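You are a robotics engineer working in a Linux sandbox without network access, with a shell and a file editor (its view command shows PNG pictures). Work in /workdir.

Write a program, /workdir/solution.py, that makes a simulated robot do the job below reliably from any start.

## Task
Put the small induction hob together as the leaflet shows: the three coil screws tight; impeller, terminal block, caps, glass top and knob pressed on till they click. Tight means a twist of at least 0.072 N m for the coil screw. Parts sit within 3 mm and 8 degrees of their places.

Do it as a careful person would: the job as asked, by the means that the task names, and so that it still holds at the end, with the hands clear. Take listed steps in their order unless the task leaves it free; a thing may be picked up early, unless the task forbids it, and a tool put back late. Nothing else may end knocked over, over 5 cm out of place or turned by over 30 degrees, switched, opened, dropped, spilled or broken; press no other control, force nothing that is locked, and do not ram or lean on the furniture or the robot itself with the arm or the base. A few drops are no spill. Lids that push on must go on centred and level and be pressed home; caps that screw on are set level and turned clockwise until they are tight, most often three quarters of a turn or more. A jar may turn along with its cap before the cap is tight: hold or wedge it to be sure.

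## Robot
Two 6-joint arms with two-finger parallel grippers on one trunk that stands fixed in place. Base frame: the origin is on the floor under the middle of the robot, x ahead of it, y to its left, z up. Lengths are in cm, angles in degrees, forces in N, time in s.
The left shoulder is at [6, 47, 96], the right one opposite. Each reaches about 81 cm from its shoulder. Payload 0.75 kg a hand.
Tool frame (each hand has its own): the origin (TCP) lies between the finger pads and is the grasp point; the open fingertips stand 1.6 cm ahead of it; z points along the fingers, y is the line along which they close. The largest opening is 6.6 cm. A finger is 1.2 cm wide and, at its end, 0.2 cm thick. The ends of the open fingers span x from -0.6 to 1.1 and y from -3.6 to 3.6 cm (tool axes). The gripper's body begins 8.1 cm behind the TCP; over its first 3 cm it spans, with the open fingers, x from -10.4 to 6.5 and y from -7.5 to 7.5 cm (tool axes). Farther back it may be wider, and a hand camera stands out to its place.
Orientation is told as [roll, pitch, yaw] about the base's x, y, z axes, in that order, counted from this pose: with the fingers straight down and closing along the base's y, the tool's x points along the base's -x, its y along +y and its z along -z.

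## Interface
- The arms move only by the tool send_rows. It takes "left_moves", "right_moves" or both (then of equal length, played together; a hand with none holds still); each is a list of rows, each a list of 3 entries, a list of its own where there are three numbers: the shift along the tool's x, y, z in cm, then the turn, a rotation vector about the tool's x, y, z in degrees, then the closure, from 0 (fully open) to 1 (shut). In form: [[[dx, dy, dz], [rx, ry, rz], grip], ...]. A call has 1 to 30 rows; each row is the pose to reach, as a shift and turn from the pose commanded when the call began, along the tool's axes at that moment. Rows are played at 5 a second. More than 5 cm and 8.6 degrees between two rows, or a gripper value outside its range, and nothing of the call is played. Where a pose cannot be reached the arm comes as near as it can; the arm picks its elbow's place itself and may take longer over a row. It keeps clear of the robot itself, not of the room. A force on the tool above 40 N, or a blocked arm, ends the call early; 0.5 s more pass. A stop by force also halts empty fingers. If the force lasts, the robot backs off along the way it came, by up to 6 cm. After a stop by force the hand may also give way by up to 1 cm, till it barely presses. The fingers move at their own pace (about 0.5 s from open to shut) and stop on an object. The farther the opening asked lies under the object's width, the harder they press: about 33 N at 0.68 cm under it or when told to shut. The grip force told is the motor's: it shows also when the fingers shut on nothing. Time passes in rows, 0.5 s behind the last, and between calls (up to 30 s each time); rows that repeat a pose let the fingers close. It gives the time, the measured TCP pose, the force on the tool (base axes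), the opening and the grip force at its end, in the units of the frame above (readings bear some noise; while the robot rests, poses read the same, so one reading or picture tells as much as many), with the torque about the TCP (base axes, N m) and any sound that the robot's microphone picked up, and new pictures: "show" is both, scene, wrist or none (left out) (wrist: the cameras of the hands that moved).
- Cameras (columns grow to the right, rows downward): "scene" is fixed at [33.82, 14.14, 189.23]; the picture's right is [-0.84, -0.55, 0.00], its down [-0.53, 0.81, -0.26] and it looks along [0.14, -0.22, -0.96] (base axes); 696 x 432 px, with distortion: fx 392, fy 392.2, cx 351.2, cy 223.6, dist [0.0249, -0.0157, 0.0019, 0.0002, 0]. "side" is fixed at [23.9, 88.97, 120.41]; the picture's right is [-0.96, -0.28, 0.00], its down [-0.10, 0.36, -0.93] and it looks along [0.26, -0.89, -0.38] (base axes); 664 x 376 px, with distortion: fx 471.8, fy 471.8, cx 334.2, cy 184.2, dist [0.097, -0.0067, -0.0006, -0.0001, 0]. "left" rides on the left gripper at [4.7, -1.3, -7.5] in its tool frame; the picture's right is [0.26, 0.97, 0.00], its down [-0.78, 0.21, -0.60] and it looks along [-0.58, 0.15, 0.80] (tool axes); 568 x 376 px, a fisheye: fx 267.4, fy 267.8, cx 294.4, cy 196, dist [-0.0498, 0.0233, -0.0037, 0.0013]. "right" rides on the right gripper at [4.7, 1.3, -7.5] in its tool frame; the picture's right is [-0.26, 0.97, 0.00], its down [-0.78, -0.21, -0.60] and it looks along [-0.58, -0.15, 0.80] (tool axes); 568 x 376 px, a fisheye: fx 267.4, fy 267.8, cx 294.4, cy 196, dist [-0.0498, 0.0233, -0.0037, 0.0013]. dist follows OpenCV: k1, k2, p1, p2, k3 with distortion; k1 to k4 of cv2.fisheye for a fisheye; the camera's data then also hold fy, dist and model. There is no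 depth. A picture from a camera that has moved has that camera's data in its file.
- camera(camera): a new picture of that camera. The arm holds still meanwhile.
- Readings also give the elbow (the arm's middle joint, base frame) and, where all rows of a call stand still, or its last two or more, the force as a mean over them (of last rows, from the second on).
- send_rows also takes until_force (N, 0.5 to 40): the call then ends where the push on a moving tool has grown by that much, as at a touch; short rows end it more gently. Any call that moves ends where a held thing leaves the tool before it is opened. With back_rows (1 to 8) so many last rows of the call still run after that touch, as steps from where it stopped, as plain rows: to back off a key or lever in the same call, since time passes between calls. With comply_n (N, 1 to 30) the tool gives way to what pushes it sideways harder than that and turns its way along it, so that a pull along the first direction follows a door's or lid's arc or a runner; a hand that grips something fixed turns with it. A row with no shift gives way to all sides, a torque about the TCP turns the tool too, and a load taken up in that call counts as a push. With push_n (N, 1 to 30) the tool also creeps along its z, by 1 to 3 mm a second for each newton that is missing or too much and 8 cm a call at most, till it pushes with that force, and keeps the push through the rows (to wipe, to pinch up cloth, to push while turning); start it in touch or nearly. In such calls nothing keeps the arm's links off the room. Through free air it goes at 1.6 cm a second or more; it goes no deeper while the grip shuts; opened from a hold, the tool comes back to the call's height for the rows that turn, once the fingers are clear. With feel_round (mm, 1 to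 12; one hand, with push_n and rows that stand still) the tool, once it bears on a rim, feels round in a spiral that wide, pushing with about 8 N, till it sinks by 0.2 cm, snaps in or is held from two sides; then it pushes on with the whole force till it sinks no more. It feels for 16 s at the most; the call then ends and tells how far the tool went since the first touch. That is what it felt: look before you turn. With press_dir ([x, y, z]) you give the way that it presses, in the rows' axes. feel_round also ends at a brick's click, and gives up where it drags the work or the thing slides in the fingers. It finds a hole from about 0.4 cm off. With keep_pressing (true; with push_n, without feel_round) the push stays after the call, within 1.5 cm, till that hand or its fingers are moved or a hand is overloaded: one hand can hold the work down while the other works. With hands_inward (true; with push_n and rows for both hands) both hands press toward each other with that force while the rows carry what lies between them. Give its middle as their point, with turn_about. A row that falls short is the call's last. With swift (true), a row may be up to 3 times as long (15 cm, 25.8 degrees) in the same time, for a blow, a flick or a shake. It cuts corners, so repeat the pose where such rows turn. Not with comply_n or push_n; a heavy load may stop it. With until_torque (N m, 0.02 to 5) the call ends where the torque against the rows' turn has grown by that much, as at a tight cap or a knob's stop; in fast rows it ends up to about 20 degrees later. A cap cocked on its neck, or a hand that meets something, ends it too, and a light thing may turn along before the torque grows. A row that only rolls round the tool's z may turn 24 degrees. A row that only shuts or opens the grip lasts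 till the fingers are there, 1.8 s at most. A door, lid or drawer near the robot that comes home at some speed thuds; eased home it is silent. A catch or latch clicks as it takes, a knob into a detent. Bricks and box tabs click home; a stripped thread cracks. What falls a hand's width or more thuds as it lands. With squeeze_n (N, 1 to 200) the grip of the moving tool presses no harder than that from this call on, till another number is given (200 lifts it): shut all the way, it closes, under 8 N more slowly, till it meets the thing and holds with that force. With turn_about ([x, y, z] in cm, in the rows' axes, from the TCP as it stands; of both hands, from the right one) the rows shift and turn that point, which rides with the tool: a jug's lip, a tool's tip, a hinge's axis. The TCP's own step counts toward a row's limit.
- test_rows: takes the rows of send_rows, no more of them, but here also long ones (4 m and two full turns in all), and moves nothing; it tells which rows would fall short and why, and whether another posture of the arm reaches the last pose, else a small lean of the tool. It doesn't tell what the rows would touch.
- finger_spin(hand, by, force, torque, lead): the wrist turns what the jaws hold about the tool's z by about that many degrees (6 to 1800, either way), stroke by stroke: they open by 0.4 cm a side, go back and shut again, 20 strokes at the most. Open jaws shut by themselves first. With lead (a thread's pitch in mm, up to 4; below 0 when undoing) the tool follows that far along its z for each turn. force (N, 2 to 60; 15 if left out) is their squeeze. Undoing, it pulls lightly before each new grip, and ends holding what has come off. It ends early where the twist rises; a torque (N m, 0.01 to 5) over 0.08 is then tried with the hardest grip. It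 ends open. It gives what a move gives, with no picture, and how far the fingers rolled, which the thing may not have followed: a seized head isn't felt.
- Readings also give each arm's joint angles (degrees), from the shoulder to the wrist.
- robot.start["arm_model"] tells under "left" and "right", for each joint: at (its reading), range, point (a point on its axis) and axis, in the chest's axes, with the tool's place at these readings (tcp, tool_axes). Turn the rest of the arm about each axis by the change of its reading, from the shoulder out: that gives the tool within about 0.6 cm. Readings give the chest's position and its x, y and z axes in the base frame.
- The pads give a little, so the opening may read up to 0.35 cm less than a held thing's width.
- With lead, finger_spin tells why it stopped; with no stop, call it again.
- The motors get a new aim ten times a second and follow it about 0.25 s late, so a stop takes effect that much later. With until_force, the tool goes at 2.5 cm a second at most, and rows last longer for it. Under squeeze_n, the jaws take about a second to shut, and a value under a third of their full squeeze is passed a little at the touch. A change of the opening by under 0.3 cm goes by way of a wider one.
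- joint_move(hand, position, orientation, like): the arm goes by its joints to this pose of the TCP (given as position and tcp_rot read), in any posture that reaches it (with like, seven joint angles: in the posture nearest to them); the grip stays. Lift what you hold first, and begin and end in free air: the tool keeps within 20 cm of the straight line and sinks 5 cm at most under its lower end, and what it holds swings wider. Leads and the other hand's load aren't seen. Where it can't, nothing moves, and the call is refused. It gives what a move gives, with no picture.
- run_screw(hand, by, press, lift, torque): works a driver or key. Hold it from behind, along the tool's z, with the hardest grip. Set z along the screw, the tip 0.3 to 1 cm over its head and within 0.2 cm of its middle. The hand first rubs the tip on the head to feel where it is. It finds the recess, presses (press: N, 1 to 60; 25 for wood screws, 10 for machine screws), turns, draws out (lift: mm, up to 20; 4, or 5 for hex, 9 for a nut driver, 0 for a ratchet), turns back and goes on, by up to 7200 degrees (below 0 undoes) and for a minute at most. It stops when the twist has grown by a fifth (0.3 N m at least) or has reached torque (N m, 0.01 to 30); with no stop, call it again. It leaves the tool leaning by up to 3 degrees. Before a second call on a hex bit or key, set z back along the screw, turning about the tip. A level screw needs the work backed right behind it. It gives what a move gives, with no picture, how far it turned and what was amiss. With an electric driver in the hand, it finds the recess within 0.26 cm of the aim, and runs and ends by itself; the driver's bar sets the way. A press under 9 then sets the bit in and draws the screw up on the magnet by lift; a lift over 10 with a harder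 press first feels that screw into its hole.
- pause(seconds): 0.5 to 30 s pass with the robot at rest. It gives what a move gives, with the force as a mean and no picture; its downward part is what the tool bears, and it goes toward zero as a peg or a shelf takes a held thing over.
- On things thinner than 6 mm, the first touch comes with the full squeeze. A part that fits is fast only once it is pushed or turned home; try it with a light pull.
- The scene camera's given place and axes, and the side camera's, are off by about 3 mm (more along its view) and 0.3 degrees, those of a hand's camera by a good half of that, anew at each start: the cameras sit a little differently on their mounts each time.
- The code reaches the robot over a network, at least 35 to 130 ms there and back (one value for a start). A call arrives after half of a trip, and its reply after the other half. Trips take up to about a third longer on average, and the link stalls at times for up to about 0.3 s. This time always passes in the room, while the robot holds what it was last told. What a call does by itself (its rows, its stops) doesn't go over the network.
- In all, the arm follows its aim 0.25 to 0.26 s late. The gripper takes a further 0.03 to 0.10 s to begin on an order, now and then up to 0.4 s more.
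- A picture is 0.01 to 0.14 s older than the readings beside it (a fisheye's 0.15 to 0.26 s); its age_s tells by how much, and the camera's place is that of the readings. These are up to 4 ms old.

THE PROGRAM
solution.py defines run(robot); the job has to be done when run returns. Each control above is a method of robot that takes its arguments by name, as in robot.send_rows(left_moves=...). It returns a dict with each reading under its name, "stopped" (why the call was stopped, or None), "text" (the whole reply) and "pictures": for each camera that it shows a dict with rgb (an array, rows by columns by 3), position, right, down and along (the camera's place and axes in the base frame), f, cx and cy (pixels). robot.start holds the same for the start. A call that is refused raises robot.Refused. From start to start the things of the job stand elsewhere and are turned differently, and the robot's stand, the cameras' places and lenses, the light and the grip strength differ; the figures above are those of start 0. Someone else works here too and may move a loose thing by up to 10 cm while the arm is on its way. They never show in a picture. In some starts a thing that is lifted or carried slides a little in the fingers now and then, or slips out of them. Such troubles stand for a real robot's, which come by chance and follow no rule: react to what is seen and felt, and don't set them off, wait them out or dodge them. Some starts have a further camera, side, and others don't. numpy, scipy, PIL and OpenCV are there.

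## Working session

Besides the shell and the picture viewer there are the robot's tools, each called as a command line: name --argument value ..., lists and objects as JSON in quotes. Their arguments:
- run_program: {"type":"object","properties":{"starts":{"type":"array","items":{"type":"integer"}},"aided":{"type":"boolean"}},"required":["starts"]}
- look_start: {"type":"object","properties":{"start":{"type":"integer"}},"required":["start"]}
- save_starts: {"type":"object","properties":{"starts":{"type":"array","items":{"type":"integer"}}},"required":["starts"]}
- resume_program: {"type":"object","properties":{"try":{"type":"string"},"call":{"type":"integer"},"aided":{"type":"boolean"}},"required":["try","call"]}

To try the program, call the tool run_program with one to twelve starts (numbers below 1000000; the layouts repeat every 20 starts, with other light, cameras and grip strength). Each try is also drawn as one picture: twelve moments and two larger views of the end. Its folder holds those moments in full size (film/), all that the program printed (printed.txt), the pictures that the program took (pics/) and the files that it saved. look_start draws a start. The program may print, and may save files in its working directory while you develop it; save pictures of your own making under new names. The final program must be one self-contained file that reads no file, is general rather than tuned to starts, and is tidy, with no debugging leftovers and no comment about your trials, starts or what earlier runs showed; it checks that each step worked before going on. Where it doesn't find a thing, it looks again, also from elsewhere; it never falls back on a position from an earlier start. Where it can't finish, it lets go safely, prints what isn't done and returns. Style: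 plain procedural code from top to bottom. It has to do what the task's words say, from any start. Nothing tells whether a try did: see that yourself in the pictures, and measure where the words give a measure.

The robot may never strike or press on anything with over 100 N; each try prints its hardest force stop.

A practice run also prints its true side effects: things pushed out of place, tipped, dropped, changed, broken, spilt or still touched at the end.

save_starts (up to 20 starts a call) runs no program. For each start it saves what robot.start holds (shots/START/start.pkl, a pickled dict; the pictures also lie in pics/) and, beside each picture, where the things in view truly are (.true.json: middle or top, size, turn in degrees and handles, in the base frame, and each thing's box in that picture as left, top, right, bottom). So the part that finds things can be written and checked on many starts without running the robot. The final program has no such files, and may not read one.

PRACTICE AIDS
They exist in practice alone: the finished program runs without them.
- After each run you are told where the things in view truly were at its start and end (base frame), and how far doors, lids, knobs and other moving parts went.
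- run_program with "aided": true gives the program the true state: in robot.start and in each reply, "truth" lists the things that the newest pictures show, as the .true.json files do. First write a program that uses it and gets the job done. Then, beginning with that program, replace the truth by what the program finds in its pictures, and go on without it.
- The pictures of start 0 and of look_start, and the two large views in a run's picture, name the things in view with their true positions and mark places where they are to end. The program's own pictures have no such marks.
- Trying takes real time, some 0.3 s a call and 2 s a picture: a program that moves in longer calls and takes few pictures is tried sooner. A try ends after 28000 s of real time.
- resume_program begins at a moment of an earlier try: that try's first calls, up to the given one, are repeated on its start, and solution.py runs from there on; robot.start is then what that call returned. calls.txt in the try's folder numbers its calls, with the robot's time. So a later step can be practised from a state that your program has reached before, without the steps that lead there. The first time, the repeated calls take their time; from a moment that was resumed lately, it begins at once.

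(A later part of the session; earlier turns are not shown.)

```bash
cd /workdir && cat src/g_slide.py src/h_fit.py src/i_screws.py; cat dev/spy.py dev/x5.py dev/lib.py dev/t_lid.py
```

```text
# ----------------------------------------------------------------------------
# Getting about, and sliding the base and the glass over the board
# ----------------------------------------------------------------------------

def aloft(arm, pose):
    """The pose, raised so that the hand and what it holds are clear of everything on the board."""
    lowest = tip_of(pose)[2] if arm.held is None else min(tip_of(pose)[2], (pose @ arm.held)[2, 3] + 1)
    return shift(z=max(level() + 11.5 - lowest, 0)) @ pose


def travel(goals):
    """Take one hand or both up, across and down to their goals; a hand without a goal first gets out of the way."""
    for hand, arm in arms.items():
        if hand not in goals and norm(miss(arm, rest_pose(arm))) > 3:
            go_through({hand: [aloft(arm, aimed(arm)), rest_pose(arm)]}, 4)
    go_through({hand: [aloft(arms[hand], aimed(arms[hand])), aloft(arms[hand], goal), goal] for hand, goal in goals.items()})


def on_board(pose):
    return shift(*pose[:2, 3], level()) @ turn(z=yaw_of(pose))


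def track(poses):
    """Closely spaced poses on the board that lead through the given ones."""
    path = [on_board(poses[0])]
    for start, goal in zip(poses, poses[1:]):
        way, angle = (goal - start)[:2, 3], wrap(yaw_of(goal) - yaw_of(start))
        count = int(round(max(norm(way) / 0.8, abs(angle) / 3)))
        path += [on_board(shift(*way * i / count) @ start @ turn(z=angle * i / count)) for i in range(1, count + 1)]


def wall_holds():
    """Tool poses in the base's frame that pinch the top of its wall."""
    holds = []
    for side in range(4):
        depth, half = (WALL.y, WALL.x) if side % 2 else (WALL.x, WALL.y)
        for along, facing, lean, cant in itertools.product(np.linspace(2.1 - half, half - 2.1, 11), (90, -90), (0, 15, 30), (0, 12, -12)):
            holds.append(turn(z=90 * side) @ shift(depth, along, WALL.top - 0.9) @ turn(y=cant) @ hand_at((0, 0, 0), facing, lean))
    return np.array(holds)


def stroke_costs(arm, holds, path, gap):
    """For each hold (rows), the worst strain from the path's start up to each of its poses (columns)."""
    costs = strain(arm, path @ holds[:, None]) + (np.array([tilt_of(hold @ DOWN) for hold in holds])[:, None] / 25) ** 2
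    usable = np.flatnonzero(costs[:, 0] < np.inf)
    costs[usable[clearance(path[0] @ holds[usable], gap, bench.things + bench.rests) < 0.1]] = np.inf
    return np.maximum.accumulate(costs, axis=1)


def plan_stroke(path):
    """Holds for both hands that take the base farthest along a path, and the number of poses that they cover."""
    holds = wall_holds()
    left, right = (stroke_costs(arm, holds, path, 1.8) for arm in arms.values())
    bodies = (holds @ (-2, 0, -10, 1))[:, :3]
    apart = cdist(tip_of(holds), tip_of(holds))
    spans = np.where((cdist(bodies, bodies) > 22) & (apart > 15), 40 / (apart + 1), np.inf)
    for end in np.flatnonzero(stands_firm(path) | (np.arange(len(path)) == len(path) - 1))[::-1]:
        pairs = left[:, end, None] + right[:, end] + spans
        if end and pairs.min() < np.inf:
            return dict(zip(arms, holds[list(np.unravel_index(pairs.argmin(), pairs.shape))])), end + 1
    raise Setback("no hold on the base")


def sliding_loads(tips, start, goal, friction):
    """Forces at one or two fingertips that slide a thing on four feet from one pose toward another."""
    feet = polar(16, np.arange(45, 360, 90)).T @ np.eye(2, 3)
    pulls = carry(goal, feet) - carry(start, feet)
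    pulls *= friction / 4 / (norm(pulls, axis=1, keepdims=True) + 1e-9)
    moment = np.cross(carry(start, feet) - tips.mean(0), pulls).sum(0) * (0, 0, 1)
    levers = tips - tips.mean(0)
    return pulls.sum(0) / len(tips) + np.cross(moment, levers) / ((levers ** 2).sum() + 1e-9)


def felt_pose(holds):
    """Where the hands have the thing that they hold."""
    poses = [arms[hand].pose @ inv(hold) for hand, hold in holds.items()]
    tips, points = tip_of(np.array([arms[hand].pose for hand in holds])), tip_of(np.array(list(holds.values())))
    yaw = bearing(tips[1] - tips[0]) - bearing(points[1] - points[0]) if len(holds) > 1 else yaw_of(poses[0])
    return shift(*tips.mean(0)) @ turn(z=yaw) @ shift(*-points.mean(0))


def take_hold(thing, holds, opening, width):
    """Look where a large thing stands and grip it; gives the holds as they came out."""
    hands = [arms[hand] for hand in holds]
    for arm in hands:
        arm.grip = closure(opening)
    travel({hand: shift(z=4) @ thing.pose @ hold for hand, hold in holds.items()})
    confirm(thing, [look(arm) for arm in hands])
    go_through({hand: [shift(z=2.4) @ thing.pose @ hold] for hand, hold in holds.items()})
    for arm in hands:
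        learn_lead(arm)
    go_through({hand: [shift(z=z) @ thing.pose @ hold for z in (2.2, 0)] for hand, hold in holds.items()}, 0.8)
    if max(miss(arm, aimed(arm))[2] for arm in hands) > 0.45:
        raise Setback(f"the fingers landed on the {thing.name}")
    set_gap(hands, 0)
    if max(abs(arm.gap - width) for arm in hands) > 0.3 + 0.03 * width:
        raise Setback(f"the fingers missed the {thing.name}")
    return {arm.name: inv(on_board(thing.pose)) @ arm.pose for arm in hands}


def let_go(hands, opening):
    """Stop pushing, open the fingers where they are, and lift them clear."""
    for arm in hands:
        arm.load, arm.held = np.zeros(3), None
    follow({arm.name: [arm.pose] for arm in hands})
    set_gap(hands, opening)
    go_through({arm.name: [shift(z=3.5) @ aimed(arm)] for arm in hands}, 1.2)


def slide(thing, holds, path, friction):
    """Slide a held thing along a path, pulling the harder the more it trails."""
    hands = [arms[hand] for hand in holds]
    extra = np.zeros((len(hands), 3))
    for poses in np.array_split(path[1:], np.ceil((len(path) - 1) / 3)):
        loads = sliding_loads(tip_of(np.array([arm.pose for arm in hands])), thing.pose, poses[-1], friction) + extra
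        for arm, load in zip(hands, loads):
            arm.load = np.r_[load[:2], -2.5 * (thing is bench.base)]
        follow({hand: poses @ hold for hand, hold in holds.items()})
        thing.pose = on_board(felt_pose(holds))
        lags = -np.array([miss(arm, aimed(arm)) for arm in hands])
        note("slide", six_of(thing.pose)[[0, 1, 5]], six_of(poses[-1])[[0, 1, 5]], lags.ravel(), loads[:, :2].ravel())
        if norm(lags, axis=1).max() > 3.5:
            raise Setback(f"the {thing.name} does not slide")
        extra = np.clip(extra + 0.5 * lags, -5, 5)


def base_path(start, goal):
    """Straight to the goal or, to turn, by way of the turning place, with the feet kept on the board where there is room."""
    if abs(wrap(yaw_of(goal) - yaw_of(start))) < 8:
        return track([start, goal])
    middle = turning_place()
    path = track([start, *[shift(*middle) @ turn(z=yaw_of(pose)) for pose in (start, goal)], goal])
    inward = max((polar(0.25, angle) for angle in range(0, 360, 10)), key=lambda way: inside_board(middle + (*way, 0)))
    room = np.cumprod([room_for(BASE_PLAN, shift(*inward * i) @ path, lying_about()) > 1 for i in range(1, 10)], axis=0).sum(0)
    room[[0, -1]] = 0
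    numbers = np.arange(len(path))
    return np.array([shift(*inward * (room + abs(numbers - i)).min()) @ path[i] for i in numbers])


def move_base(station):
    """Bring the base to a station, stroke by stroke."""
    base = bench.base
    for _ in range(12):
        if abs(wrap(yaw_of(station) - yaw_of(base.pose))) < 3 and norm((station - base.pose)[:2, 3]) < 0.7:
            return
        path = base_path(base.pose, station)
        holds, count = plan_stroke(path)
        slide(base, take_hold(base, holds, 1.8, 0.4), path[:count], 8.5)
        let_go(arms.values(), 1.8)
    raise Setback("the base does not get to its station")


def handle_holds(sides=(1, -1)):
    """Tool poses in the glass's frame that span a handle."""
    return np.array([hand_at((0.75, side * 13.3 + np.sign(facing) * 0.9 * np.tan(np.radians(lean)), 0.85), facing, lean)
                     for side in sides for facing in (90, -90) for lean in range(0, 40, 5)])


def move_glass(goal):
    """Slide the glass to a place on the board by one of its handles."""
    glass, holds = bench.glass, handle_holds()
    for _ in range(5):
        path = track([glass.pose, goal])
        if len(path) < 2:
            return
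        costs = np.array([stroke_costs(arm, holds, path, 6.3) for arm in arms.values()])
        count = (costs < np.inf).any((0, 1)).sum()
        if count < 2:
            break
        hand, i = np.unravel_index(costs[..., count - 1].argmin(), costs.shape[:2])
        arm = list(arms.values())[hand]
        slide(glass, take_hold(glass, {arm.name: holds[i]}, 6.3, 4.95), path[:count], 3)
        let_go([arm], 6.3)
    raise Setback("the glass does not get to its place")


def put_glass_aside():
    """Slide the glass away from the base, as far as the board bears it well."""
    away = polar(1, bearing((bench.glass.pose - bench.base.pose)[:2, 3]))
    goals = np.array([shift(*away * distance) @ on_board(bench.glass.pose) for distance in np.arange(0, 12, 0.5)])
    others = [thing for thing in lying_about() if thing is not bench.glass]
    fine = (inside_board(goals[:, :3, 3]) > 7) & (room_for(GLASS[:3], goals, others) > 1)
    move_glass(goals[np.cumprod(fine[1:]).sum()])


def confirm(thing, views, doubt=0.3):
    """Correct a thing's pose by close pictures."""
    before = thing.pose
    thing.pose = on_board(thing.pose)
    support = refit(thing, views, (doubt, doubt, 0.06, 0.12, 0.12, 4 * doubt), bench.things)
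    note("confirm", thing.name, round(support, 2), six_of(inv(on_board(before)) @ thing.pose))
    if support < 0.35:
        raise Setback(f"the {thing.name} is not where it was")


def note(*words):
    print(round(link.time), f"v{len(VIEWS) - 1}", *words, file=open("notes.txt", "a"))


# ----------------------------------------------------------------------------
# Picking parts up and setting them in
# ----------------------------------------------------------------------------

def top_of(shape):
    return max(solid.z1 for solid in shape)


def refit_part(part, views, spread):
    before = part.pose
    support = refit(part, views, np.multiply(spread, (1, 1, 1, 1, 1, bool(KINDS[part.name].period) + 1e-4)), bench.things)
    note("refit", part.name, round(support, 2), six_of(inv(before) @ part.pose))
    return support


def pick_up(part, way):
    """Take a part up; gives its pose in the tool's frame."""
    arm, grip = way.arm, way.grip
    arm.grip = closure(grip.opening)
    travel({arm.name: shift(z=3.5) @ part.pose @ way.take})
    if refit_part(part, [look(arm)], FLAT) < 0.4:
        raise Setback(f"the {part.name} is not where it was")
    goal = part.pose @ way.take
    settle(arm, shift(z=1.4) @ goal, 0.1)
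    go(arm, shift(z=0.3) @ goal, 0.5)
    learn_lead(arm)
    go(arm, goal, 0.3)
    note("at grasp", miss(arm, goal), arm.force)
    if miss(arm, goal)[2] > 0.25:
        raise Setback(f"the fingers landed on the {part.name}")
    set_gap([arm], 0)
    note("closed", miss(arm, goal), arm.gap)
    if abs(arm.gap - grip.width) > 0.25:
        raise Setback(f"the fingers missed the {part.name}")
    held = shift(*-(miss(arm, goal) @ goal[:3, :3]) * (1, 0, 1)) @ inv(way.take)
    go(arm, shift(z=3) @ goal, 0.7)
    return held


def see_in_hand(part, held, view):
    """Correct a held part's pose in the tool's frame; it can shift and swing between the pads."""
    pivot = shift(*FINGERTIP - (0, 0, 0.4))

    def arrange(numbers):
        part.pose = view.tool.pose @ pivot @ nudge(numbers) @ inv(pivot) @ held

    arrange(np.zeros(6))
    sightings = [sighting(view, part, bench.things)]
    loose = KINDS[part.name].period > 0
    numbers = adjust(sightings, arrange, (0.15, 0.03, 0.08, 0.3 + loose, 1 + 3 * loose, 0.01 + 2 * loose))
    note("in hand", round(support_of(sightings), 2), numbers)
    return inv(view.tool.pose) @ part.pose


def set_in(part, way, held, seat):
    """Bring a held part over its seat and lower it; gives how far it stays above."""
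    arm, base = way.arm, bench.base
    held = held @ way.take @ inv(way.put)
    travel({arm.name: shift(z=4) @ base.pose @ seat @ inv(held)})
    views = []
    for height in (1.7, 1.4):
        view = look(arm)
        held = see_in_hand(part, held, view)
        views += blank_out([view], [part])
        confirm(base, views, 0.15)
        mark()
        goal = base.pose @ seat @ inv(held)
        settle(arm, shift(z=height) @ goal, 0.06 if height < 1.5 else 0.3)
    for height in (1.0, 0.7, 0.4, 0.15, -0.1):
        go(arm, shift(z=height) @ goal, 0.3)
        note("down", height, miss(arm, goal), arm.force)
        if miss(arm, goal)[2] > height + 0.22:
            break
    part.pose = arm.pose @ held
    look(arm)
    return goal


def press(arm, forces):
    """Press down harder and harder till there is a click; gives whether there was."""
    clicks = link.clicks
    for force in forces:
        if link.clicks == clicks:
            arm.load = np.array([0, 0, -force])
            aim = aimed(arm)
            follow({arm.name: [shift(z=min(miss(arm, aim)[2], 0) - 0.04) @ aim] * 2})
            note("press", force, tip_of(arm.pose), arm.force, link.clicks - clicks)
    arm.load = np.zeros(3)
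    return link.clicks > clicks


def fit_part(name, place, how):
    part, seat = next(thing for thing in lying_about() if thing.name == name), shift(*place)
    ways = ways_to_fit(part, seat, bench.base.shape, lying_about())
    costs = costs_of(ways, part, seat, bench.base.pose[None], 0.3)
    if costs.min() == np.inf:
        raise Setback(f"no way to get the {name} to its seat")
    way = ways[costs.argmin()]
    note("----", name, way.arm.name, round(tilt_of(way.take @ DOWN)))
    goal = set_in(part, way, pick_up(part, way), seat)
    press(way.arm, (5, 10, 14, 18) if how == "click" else (3,))
    note("seated", miss(way.arm, goal))
    let_go([way.arm], way.grip.opening)
    part.pose = bench.base.pose @ seat
    view = look(way.arm)
    confirm(bench.base, [view], 0.15)
    part.pose = bench.base.pose @ seat
    refit_part(part, [view], (0.05, 0.05, 0.3, 2, 2, 2))
    mark()
    bench.things = [thing for thing in bench.things if thing is not part]
    bench.base.shape = bench.base.shape + moved(part.shape, *place)


# ----------------------------------------------------------------------------
# The screwdriver
# ----------------------------------------------------------------------------

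# The driver in the tool's frame when it is held from behind, and how far it is swung from there when it is picked up.
STRAIGHT = shift(z=BELLY + 0.5) @ turn(y=180) @ turn(z=90)
PICK_SWING = -42

# N m: where a screw begins to bite, and where it is surely tight.
SNUG, TIGHT = 0.06, 0.11


def swung(held, angle):
    """The held driver, swung between the pads about its widest place."""
    pivot = shift(*carry(held, (0, 0, BELLY)))
    return pivot @ turn(y=angle) @ inv(pivot) @ held


def see_driver(arm):
    """Correct the driver's pose in the hand; gives the view with the driver masked."""
    view = look(arm)
    driver = thing_at(moved(UPRIGHT_DRIVER, 0, 0, -BELLY), view.tool.pose @ arm.held @ shift(z=BELLY))
    support = refit(driver, [view], (0.05, 0.15, 0.15, 3, 1, 1))
    arm.held = inv(view.tool.pose) @ driver.pose @ shift(z=-BELLY)
    note("driver", round(support, 2), arm.held[:3, 3], carry(arm.held, (0, 0, BELLY)))
    if support < 0.35:
        raise Setback("the screwdriver has shifted in the hand")
    return blank_out([view], [driver])[0]


def see_lying(driver, arm):
    """Correct the driver's place on the board by a close picture."""
    travel({arm.name: driver.pose @ hand_at((0, 0, 6), -90, -15)})
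    lying = thing_at(UPRIGHT_DRIVER, driver.pose @ LYING)
    support = refit(lying, [look(arm)], (0.5, 0.08, 0.5, 0.7, 4, 0.5))
    note("lying", support, six_of(inv(driver.pose) @ lying.pose @ inv(LYING)))
    if support < 0.45:
        raise Setback("the screwdriver is not where it was")
    driver.pose = on_board(lying.pose @ inv(LYING))


def take_driver(arm, driver):
    """Pick the driver up aslant, stand it on its tip, and swing the hand upright over it."""
    arm.grip = closure(4.8)
    held = swung(STRAIGHT, PICK_SWING)
    see_lying(driver, arm)
    goal = driver.pose @ LYING @ inv(held)
    go(arm, shift(z=4) @ goal)
    settle(arm, shift(z=2.5) @ goal, 0.1)
    go(arm, goal, 0.6)
    set_gap([arm], 0)
    if abs(arm.gap - 3.35) > 0.3:
        raise Setback("the fingers missed the screwdriver")
    arm.held = held
    spot = driver.pose @ shift(y=-1)
    go_through({arm.name: [shift(z=7) @ goal, shift(z=2) @ spot @ inv(held)]})
    lower(arm, spot @ inv(held), 0.6)
    spot = shift(*carry(arm.pose, held[:3, 3])) @ turn(z=yaw_of(spot))
    arm.load = np.array([0, 0, -7])
    follow({arm.name: [spot @ inv(swung(STRAIGHT, angle)) for angle in np.linspace(PICK_SWING, 2, 16)]})
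    arm.load, arm.held = np.zeros(3), swung(STRAIGHT, 2)
    go(arm, shift(z=1.5) @ aimed(arm), 0.6)
    see_driver(arm)


def put_driver_back(arm, driver):
    """Set the driver's tip on the board where it lay, and lower the handle so that it swings flat."""
    last = driver.pose @ LYING @ inv(swung(STRAIGHT, PICK_SWING)) @ shift(*carry(STRAIGHT - arm.held, (0, 0, BELLY)))
    arc = [driver.pose @ shift(0, *polar(BELLY, rise) - polar(BELLY, 10)) @ inv(driver.pose) @ last for rise in np.linspace(50, 12, 14)]
    travel({arm.name: shift(z=2) @ arc[0]})
    go(arm, arc[0], 0.5)
    follow({arm.name: arc})
    let_go([arm], 4.8)
    see_lying(driver, arm)


def drive_screw(arm, place):
    """Run a screw down with quick strokes of the wrist till it bites, then with slow ones till it is tight."""
    head = np.add(place, (0, 0, 1.6))

    def pose_at(height, angle):
        point = carry(bench.base.pose, head)
        axis = turn(z=bearing(point - arm.shoulder)) @ turn(y=-driving_lean(arm, point))
        return shift(z=height) @ shift(*point) @ axis @ turn(z=angle) @ DOWN @ shift(*-arm.held[:3, 3])

    travel({arm.name: pose_at(2, 135)})
    snug = False
    for _ in range(20):
        confirm(bench.base, [see_driver(arm)], 0.15)
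        settle(arm, pose_at(0.7, 135), 0.1)
        depth = lower(arm, pose_at(0, 135), 0.1)
        note("touch", round(head[2] + depth, 2), miss(arm, pose_at(0, 135)), arm.force)
        if head[2] + depth > place[2] + 0.7:
            head[2] += min(depth, 0.1)
        stopped = roll(arm, 135, 4.5, until_torque=TIGHT) if snug else roll(arm, 270, until_torque=SNUG)
        note("rolled", snug, stopped, arm.q[5], arm.force)
        go(arm, shift(z=1.3) @ arm.pose, 0.5)
        if snug and stopped:
            return
        snug = stopped
        roll(arm, -135 - arm.aim[5])
    raise Setback("a screw does not get tight")


import pickle,time
np.set_printoptions(suppress=True,linewidth=200,precision=2)
LOG=[];TAG=['']
class Spy:
    def __init__(s,r): s.r=r;s.start=r.start;s.Refused=r.Refused;s.last=r.start;s.note('start',{},r.start)
    def note(s,n,kw,r):
        if 'time' in r: s.last=r
        d={k:v for k,v in {**s.last,**r}.items() if k!='pictures'};d['pictures']={c:dict(p) for c,p in (r.get('pictures') or {}).items()};d['tag']=TAG[0];d['call']=n;d['kw']={k:v for k,v in kw.items() if 'moves' not in k}
        d['aim']={h:a.aim.copy() for h,a in arms.items() if hasattr(a,'aim')};d['cmd']={h:a.command for h,a in arms.items()};LOG.append(d)
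        x=' | '.join(l for l in r['text'].split('\n') if not any(l.startswith(k) for k in ('time','left_','right_','chest','left joints allow','right joints allow')))
        if x and n not in('camera','start'): print('  [%d] %s'%(len(LOG)-1,x[:300]))
        return r
    def __getattr__(s,n): return lambda **kw:s.note(n,kw,getattr(s.r,n)(**kw))
def say(a,t=''): print(len(LOG)-1,t,'t',link.time,'tip',carry(a.pose,FINGERTIP),'miss',miss(a,aimed(a)),'F',a.force,'gap',a.gap,a.grip_force)
import os,traceback,sys,types
_m=sys.modules['kit']=types.ModuleType('kit');_m.Solid=Solid;Solid.__module__='kit'
def keep(name):
    n=len(LOG)-1+BASECALL[0];pickle.dump((n,arms,vars(bench)),open(f'state_{name}.pkl','wb'));print('state',name,'call',n,'t',link.time)
BASECALL=[0]
def recall(path):
    _recall(path)
    for a in arms.values(): vars(a).setdefault("held",None)
    for t in bench.things:
        if t is not bench.base: t.shape=KINDS[t.name].shape
def _recall(path):
    n,a,b=pickle.load(open(path,'rb'));arms.update(a);vars(bench).update(b);BASECALL[0]=n
_look=look;VIEWS=[]
def look(arm=None):
    v=_look(arm);VIEWS.append(dict(i=len(LOG)-1,t=link.time,hand=arm and arm.name,errors={h:a.errors for h,a in arms.items()},mounts={h:a.mount for h,a in arms.items()},board=bench.board and bench.board.pose,things=[(t.name,t.pose) for t in bench.things],solids=bench.base and len(bench.base.shape)));return v
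def mark(): VIEWS[-1]['after']=[(t.name,t.pose) for t in bench.things]
def run(robot):
    spy=Spy(robot);link.robot=spy
    try:
        if RESUME: recall(RESUME);take_readings(robot.start)
        else: connect(spy)
        main()
    except Setback as e: print('SETBACK',e,traceback.format_exc()[-400:])
    finally: pickle.dump(LOG,open('log.pkl','wb'));pickle.dump(VIEWS,open('views.pkl','wb'))
RESUME='/workdir/runs/034_start18/state_left.pkl'
def main():
    a=arms['left'];d=next(t for t in bench.things if t.name=='screwdriver')
    take_driver(a,d);keep('taken')
    drive_screw(a,(*COIL_POSTS[1],3.1));keep('driven')
    put_driver_back(a,d);keep('back')
    move_base(shift(56.3,-6.9,level()));keep('zero')
    for s in STEPS[-2:]: fit_part(*s);keep(s[0][-6:])
# loads the program's sources for offline work
import sys,glob,pickle,time
sys.path.insert(0,'/workdir/dev')
from plot import save,plot
for _f in sorted(glob.glob('/workdir/src/*.py'),key=lambda f:f.replace('b_','b1')): exec(compile(open(_f).read(),_f,'exec'))
np.set_printoptions(suppress=True,linewidth=200,precision=2)
def bgr(v,gain=1.4): return (255*(np.asarray(v.lens['rgb'])[...,::-1]/255)**(1/gain)).astype(np.uint8)
def overlay(v,ss,scale=2,mask=True):
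    im=cv2.resize(bgr(v),None,fx=scale,fy=scale,interpolation=cv2.INTER_CUBIC)
    if mask: cv2.drawContours(im,[c*scale for c in cv2.findContours(v.free.astype(np.uint8),cv2.RETR_LIST,1)[0]],-1,(255,255,0),1)
    for s in ss:
        if len(s[2]):
            sup=edge_offsets(*s,1.2)[2]
            for u,k in zip(project(v,carry(s[1].pose,s[2][:,:3])),sup): cv2.circle(im,tuple(((u+.5)*scale-.5).round().astype(int)),1,(0,255,0) if k>.4 else (255,0,255),-1)
    return im[::-1,::-1].copy() if v.arm else im
def load(run):
    L=pickle.load(open(glob.glob(f'/workdir/runs/{run}')[0]+'/log.pkl','rb'))
    connect(SimpleNamespace(start=L[0]));return L
def view_at(L,i):
    d=L[i];take_readings(d);c=list(d['pictures'])[0];return view_of(d['pictures'][c],arms.get(c))
TRUE=[('board',BOARD,55.77,-1.5,0),('base',BASE,59,-1.5,0),('glass',GLASS,59.2,27.5,0),('coil',COIL,64.3,-25.5,1),('module',MODULE,49.8,-23.5,1),('strip',STRIP,39.8,-1.5,1),('fan',FAN_FRAME,69.8,-41.5,0),('impeller',IMPELLER,60.3,-41.5,0),('terminal',TERMINAL,46.8,-34,0),('baffle',BAFFLE,46.8,-41.5,0),('holder',HOLDER,52.8,-43.5,0),('sensor',SENSOR,40.8,-32.5,.1),('knob',KNOB,40.8,-39,0)]+[('spring',SPRING,52.8,y,0) for y in(-34.5,-39)]+[('screw',SCREW,40.8,y,0) for y in(-17.5,-21.5,-25.5)]+[('cap',CAP,39.8,y,0) for y in(15,19.4,23.8,28.2)]
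def true_things(): return [SimpleNamespace(name=n,shape=s,pose=shift(x,y,75.2+z)) for n,s,x,y,z in TRUE]
def sub(f,a,b):
    f='/workdir/src/'+f if '/' not in f else f
    s=open(f).read();assert a in s,(f,a);open(f,'w').write(s.replace(a,b))
def found(st='18'):
    L=load('016_start'+st);E,T=pickle.load(open(f'/workdir/dev/data/found{st}.pkl','rb'))
    D=shift(59,-1.5,75.2)@inv(T[1][1])
    bench.things=[thing_at(KINDS[n].shape,shift(*(D@p)[:3,3]),n) for n,p in T];bench.glass,bench.base=bench.things[:2];bench.home=bench.base.pose
    bench.board=thing_at(BOARD,shift(55.77,-1.5,75.2));bench.rests=[thing_at(KINDS[t.name].rest,t.pose) for t in bench.things if KINDS[t.name].rest]
import types
_m=sys.modules['kit']=types.ModuleType('kit');_m.Solid=Solid;Solid.__module__='kit'
def state(run,name):
    load('016_start1');n,a,b=pickle.load(open(glob.glob(f'/workdir/runs/{run}*')[0]+f'/state_{name}.pkl','rb'));arms.update(a);vars(bench).update(b);return n
exec(open('/workdir/dev/lib.py').read())
state('038','back');bench.things=[t for t in bench.things if t.name in('base','glass top','screwdriver','knob')]
bench.things[2].pose=shift(39.6,38.1,level());bench.things[2].shape=DRIVER
others=[t for t in lying_about() if t is not bench.glass]
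print(bench.board.pose[:3,3],bench.home[:3,3])
B=np.array([shift(x,y,level())@turn(z=a) for x in np.arange(55,63,1) for y in np.arange(-9,0,.5) for a in range(-20,25,5)])
B=B[stands_firm(B)&(room_for(BASE_PLAN,B,others)>.5)]
G=np.array([shift(x,y,level())@turn(z=a) for x in np.arange(44,62,1) for y in np.arange(16,32,1) for a in range(-50,20,5)])
G=G[room_for(GLASS[:3],G,others)>.8]
leans=range(20,55,5)
H=lambda side,l: hand_at((.75,side*(13.3-.9*np.tan(np.radians(min(l,35)))),.85),-side*90,l)
st=lambda a,P: norm(wrist_of(arms[a],P),axis=-1)
R=[]
for b in B:
    sl=[st('left',shift(z=8)@b@H(1,l)) for l in leans]
    if min(sl[:6])>58.5: continue
    base=thing_at(bench.base.shape,b)
    g=G[room_for(GLASS[:3],G,[thing_at(BASE_PLAN,b)])>.8]
    for l in leans:
        P=g@H(-1,l);s=np.maximum(st('right',P),st('right',shift(z=8)@P));k=np.flatnonzero(s<58.8)
        if len(k):
            k=k[clearance(P[k],6.3,[base]+others)>.1]
            if len(k): i=k[s[k].argmin()];R.append((s[i],l,*g[i][:2,3],yaw_of(g[i]),*b[:2,3],yaw_of(b),sl[4],sl[5]))
R=np.array(R);print(len(B),len(G),len(R))
for l in leans:
    r=R[R[:,1]==l];print(r[np.argsort(np.maximum(r[:,0],r[:,-1]))][:3])
```

View /workdir/start0/pics/000_side.png

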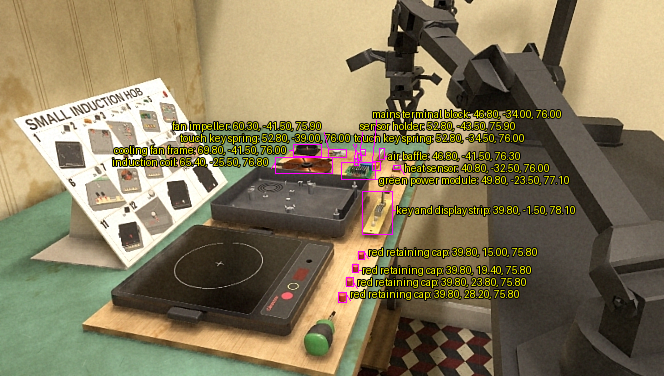

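View /workdir/runs/038_start18/film.png

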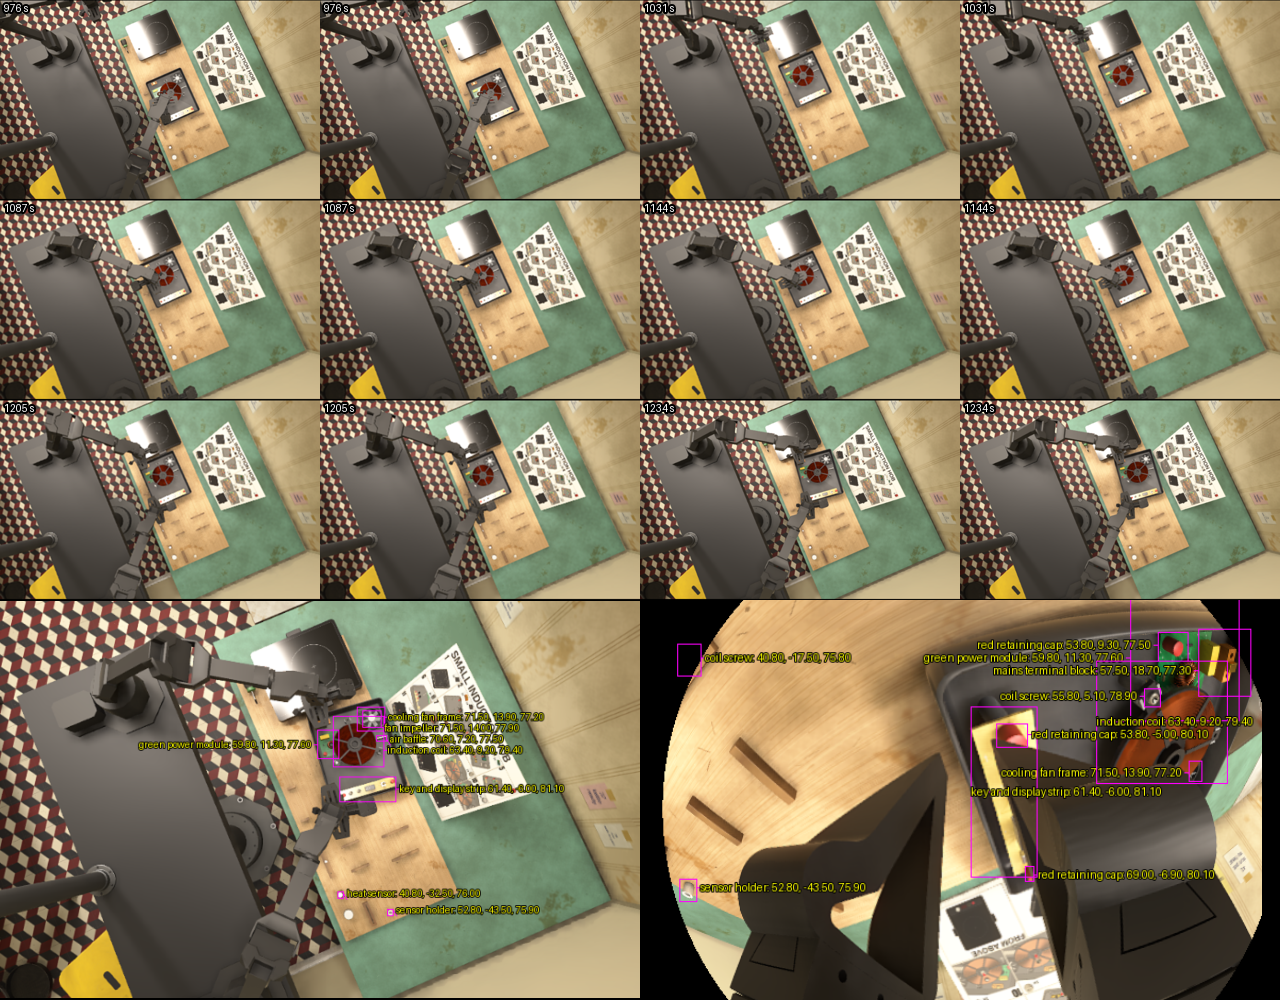

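```bash
cd /workdir && cat dev/show.py dev/t_plan3.py dev/calls.py; ls runs | tail -20; ls runs/038_start18 runs/038_start18/film; cat runs/038_start18/printed.txt | tail -20; cat shots/18/pics/*scene*.true.json | head -c 3000
```

```text
# show.py RUN cols size zoom idx... : crops round the fingertips with the model's edges; size 0 = whole
exec(open('/workdir/dev/lib.py').read())
def recorded(run):
    global L,VW
    L=pickle.load(open(glob.glob(f'/workdir/runs/{run}*')[0]+'/log.pkl','rb'));VW=pickle.load(open(glob.glob(f'/workdir/runs/{run}*')[0]+'/views.pkl','rb'));load('016_start1')
def get(k,after=True):
    d=VW[k]
    for h,a in arms.items(): a.errors=d['errors'][h];a.mount=d['mounts'][h]
    v=view_at(L,d['i']);bench.board=thing_at(BOARD,d['board'])
    bench.things=[thing_at(KINDS[t[0]].shape,t[1],t[0]) for t in (d.get('after',d['things']) if after else d['things'])]
    if bench.things: bench.glass,bench.base=bench.things[:2]
    global DONE;DONE=min(22-len(bench.things),len(STEPS)) if bench.things else 0
    if DONE: bench.base=next(t for t in bench.things if t.name=='base');bench.base.shape=BASE+sum([moved(KINDS[s[0]].shape,*s[1]) for s in STEPS[:DONE]],[])
    return v
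def crop(v,k,size,zoom,marks=True,at=None):
    im=overlay(v,[sighting(v,t,bench.things) for t in bench.things] if marks else [],zoom,False)
    if size:
        u=project(v,carry(v.tool.pose,(.8,0,3)) if at is None else at);u=(np.array(v.image.shape[1::-1])-1-u)*zoom
        im=cv2.getRectSubPix(im,(int(size*zoom),int(size*zoom*.8)),tuple(u))
    cv2.putText(im,str(k),(5,22),0,.7,(0,255,255),2);return im
if __name__=='__main__' and len(sys.argv)>4 and 'show' in sys.argv[0]:
    recorded(sys.argv[1]);ims=[]
    for a in sys.argv[5:]:
        k=int(a.strip('n'));ims.append(crop(get(k),k,int(sys.argv[3]),int(sys.argv[4]),'n' not in a))
    save(ims,int(sys.argv[2]))
def cal026():
    recorded('026');V=[get(k) for k in range(len(VW))];E,B,P=pickle.load(open('/workdir/dev/data/cal026.pkl','rb'))
    set_errors(np.r_[E['left'],E['right']],V);bench.board.pose=B
    for t,p in zip(bench.things,P): t.pose=p
    for v in V: mask_view(v)
    return V
exec(open('/workdir/dev/lib.py').read())
def report(steps):
    t0=time.time();S=plan_stations(steps);print(time.time()-t0)
    hob=bench.base.shape;loose=lying_about()
    for st,(name,place,how) in zip(S,steps):
        part=next(t for t in loose if t.name==name)
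        if how=='drive': print('drive',st[:2,3],round(yaw_of(st)),driving_lean(arms['left'],carry(st,place)));continue
        if how=='lid': print('lid',st[:2,3],round(yaw_of(st)));continue
        W=ways_to_fit(part,shift(*place),hob,loose);c=costs_of(W,part,shift(*place),st[None],.3)
        w=W[c.argmin()] if c.min()<np.inf else None
        print(name,st[:2,3],round(yaw_of(st)),len(W),c.min().round(1),w and (w.arm.name,round(tilt_of(w.put@DOWN)),float(norm(wrist_of(w.arm,st@shift(*place)@w.put)).round(1))))
        hob=hob+moved(part.shape,*place);loose=[t for t in loose if t is not part]
if 't_plan3' in sys.argv[0]:
    state(sys.argv[1],sys.argv[2])
    for t in bench.things:
        if t is not bench.base or sys.argv[3]=='0': t.shape=KINDS[t.name].shape
    report(STEPS[int(sys.argv[3]):])
# calls.py RUN hand from to
exec(open('/workdir/dev/show.py').read())
recorded(sys.argv[1]);h=sys.argv[2];get(len(VW)-1)
for i in range(int(sys.argv[3]),min(int(sys.argv[4])+1,len(L))):
    take_readings(L[i]);a=arms[h];print(i,L[i]['time'],L[i]['call'][:5],tip_of(a.pose),round(yaw_of(a.pose@DOWN)),round(tilt_of(a.pose@DOWN)),'F',a.force,'T',L[i][h+'_wrist_torque'][2],a.gap,'miss',h in L[i]['aim'] and tip_of(a.pose)-tip_of(true_pose(a,L[i]['aim'][h])),*[l for l in L[i]['text'].split('\n') if 'heard' in l])
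030_start18
031_start1
031_start11
031_start12
031_start17
031_start2
031_start3
031_start4
031_start5
031_start6
031_start7
031_start8
031_start9
032_start18
033_start18
034_start18
035_start18
036_start18
037_start18
038_start18
runs/038_start18:
calls.txt
film
film.png
log.pkl
notes.txt
pics
printed.txt
solution.py
state_back.pkl
state_driven.pkl
state_taken.pkl
views.pkl

runs/038_start18/film:
00_976s.png
01_976s.png
02_1031s.png
03_1031s.png
04_1087s.png
05_1087s.png
06_1144s.png
07_1144s.png
08_1205s.png
09_1205s.png
10_1234s.png
11_1234s.png
state taken call 675 t 1033.5
  [91] stopped in row 6 (left hand): the torque grew by the amount asked; the commanded pose is now the measured one
  [101] stopped in row 5 (left hand): the torque grew by the amount asked; the commanded pose is now the measured one
state driven call 763 t 1179.9
state back call 771 t 1197.8
SETBACK no hold on the base ain()
    ~~~~^^
  File "solution.py", line 1695, in main
    move_base(shift(56.3,-6.9,level()));keep('zero')
    ~~~~~~~~~^^^^^^^^^^^^^^^^^^^^^^^^^^
  File "solution.py", line 1390, in move_base
    holds, count = plan_stroke(path)
                   ~~~~~~~~~~~^^^^^^
  File "solution.py", line 1304, in plan_stroke
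    raise Setback("no hold on the base")
<run_path>.Setback: no hold on the base

{"time_s": 0.0, "things": [{"name": "cooling fan frame", "centre": [69.8, -41.5, 76.0], "size": [7.0, 7.0, 1.7], "yaw": -90.0, "tilt": 0, "foot_top_z": [75.2, 76.9], "box": [459, 292, 491, 324]}, {"name": "green power module", "centre": [49.8, -23.5, 77.1], "size": [13.0, 7.2, 1.9], "yaw": -90.0, "tilt": 0, "foot_top_z": [76.2, 78.1], "box": [366, 252, 407, 304]}, {"name": "key and display strip", "centre": [39.8, -1.5, 78.1], "size": [17.0, 3.2, 3.8], "yaw": -90.0, "tilt": 0, "foot_top_z": [76.2, 80.0], "box": [308, 191, 340, 250]}, {"name": "touch key spring", "centre": [52.8, -34.5, 76.0], "size": [1.2, 1.2, 1.7], "yaw": -90.0, "tilt": 0, "foot_top_z": [75.2, 76.9]}, {"name": "touch key spring", "centre": [52.8, -39.0, 76.0], "size": [1.2, 1.2, 1.7], "yaw": -90.0, "tilt": 0, "foot_top_z": [75.2, 76.9]}, {"name": "air baffle", "centre": [46.8, -41.5, 76.3], "size": [6.0, 0.3, 2.3], "yaw": -90.0, "tilt": 0, "foot_top_z": [75.2, 77.5]}, {"name": "induction coil", "centre": [65.4, -25.5, 76.8], "size": [16.1, 15.7, 1.2], "yaw": -90.0, "tilt": 0, "foot_top_z": [76.2, 77.4], "box": [409, 240, 465, 296]}, {"name": "sensor holder", "centre": [52.8, -43.5, 75.9], "size": [1.6, 1.6, 1.5], "yaw": -90.0, "tilt": 0, "foot_top_z": [75.2, 76.7], "box": [421, 335, 427, 342]}, {"name": "heat sensor", "centre": [40.8, -32.5, 76.0], "size": [1.6, 1.6, 1.4], "yaw": -90.0, "tilt": 0, "foot_top_z": [75.3, 76.7], "box": [367, 316, 373, 323]}, {"name": "fan impeller", "centre": [60.3, -41.5, 75.9], "size": [5.5, 5.7, 1.4], "yaw": -90.0, "tilt": 0, "foot_top_z": [75.2, 76.6], "box": [435, 311, 455, 331]}, {"name": "red retaining cap", "centre": [39.8, 15.0, 75.8], "size": [1.2, 1.2, 1.2], "yaw": -90.0, "tilt": 0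, "foot_top_z": [75.2, 76.4]}, {"name": "red retaining cap", "centre": [39.8, 19.4, 75.8], "size": [1.2, 1.2, 1.2], "yaw": -90.0, "tilt": 0, "foot_top_z": [75.2, 76.4]}, {"name": "red retaining cap", "centre": [39.8, 23.8, 75.8], "size": [1.2, 1.2, 1.2], "yaw": -90.0, "tilt": 0, "foot_top_z": [75.2, 76.4]}, {"name": "red retaining cap", "centre": [39.8, 28.2, 75.8], "size": [1.2, 1.2, 1.2], "yaw": -90.0, "tilt": 0, "foot_top_z": [75.2, 76.4]}, {"name": "mains terminal block", "centre": [46.8, -34.0, 76.0], "size": [3.6, 1.6, 1.7], "yaw": -90.0, "tilt": 0, "foot_top_z": [75.2, 76.9], "box": [386, 309, 397, 323]}, {"name": "coil screw", "centre": [40.8, -17.5, 75.8], "size": [0.9, 0.9, 1.3], "yaw": -90.0, "tilt": 0, "foot_top_z": [75.2, 76.5]}]}
```

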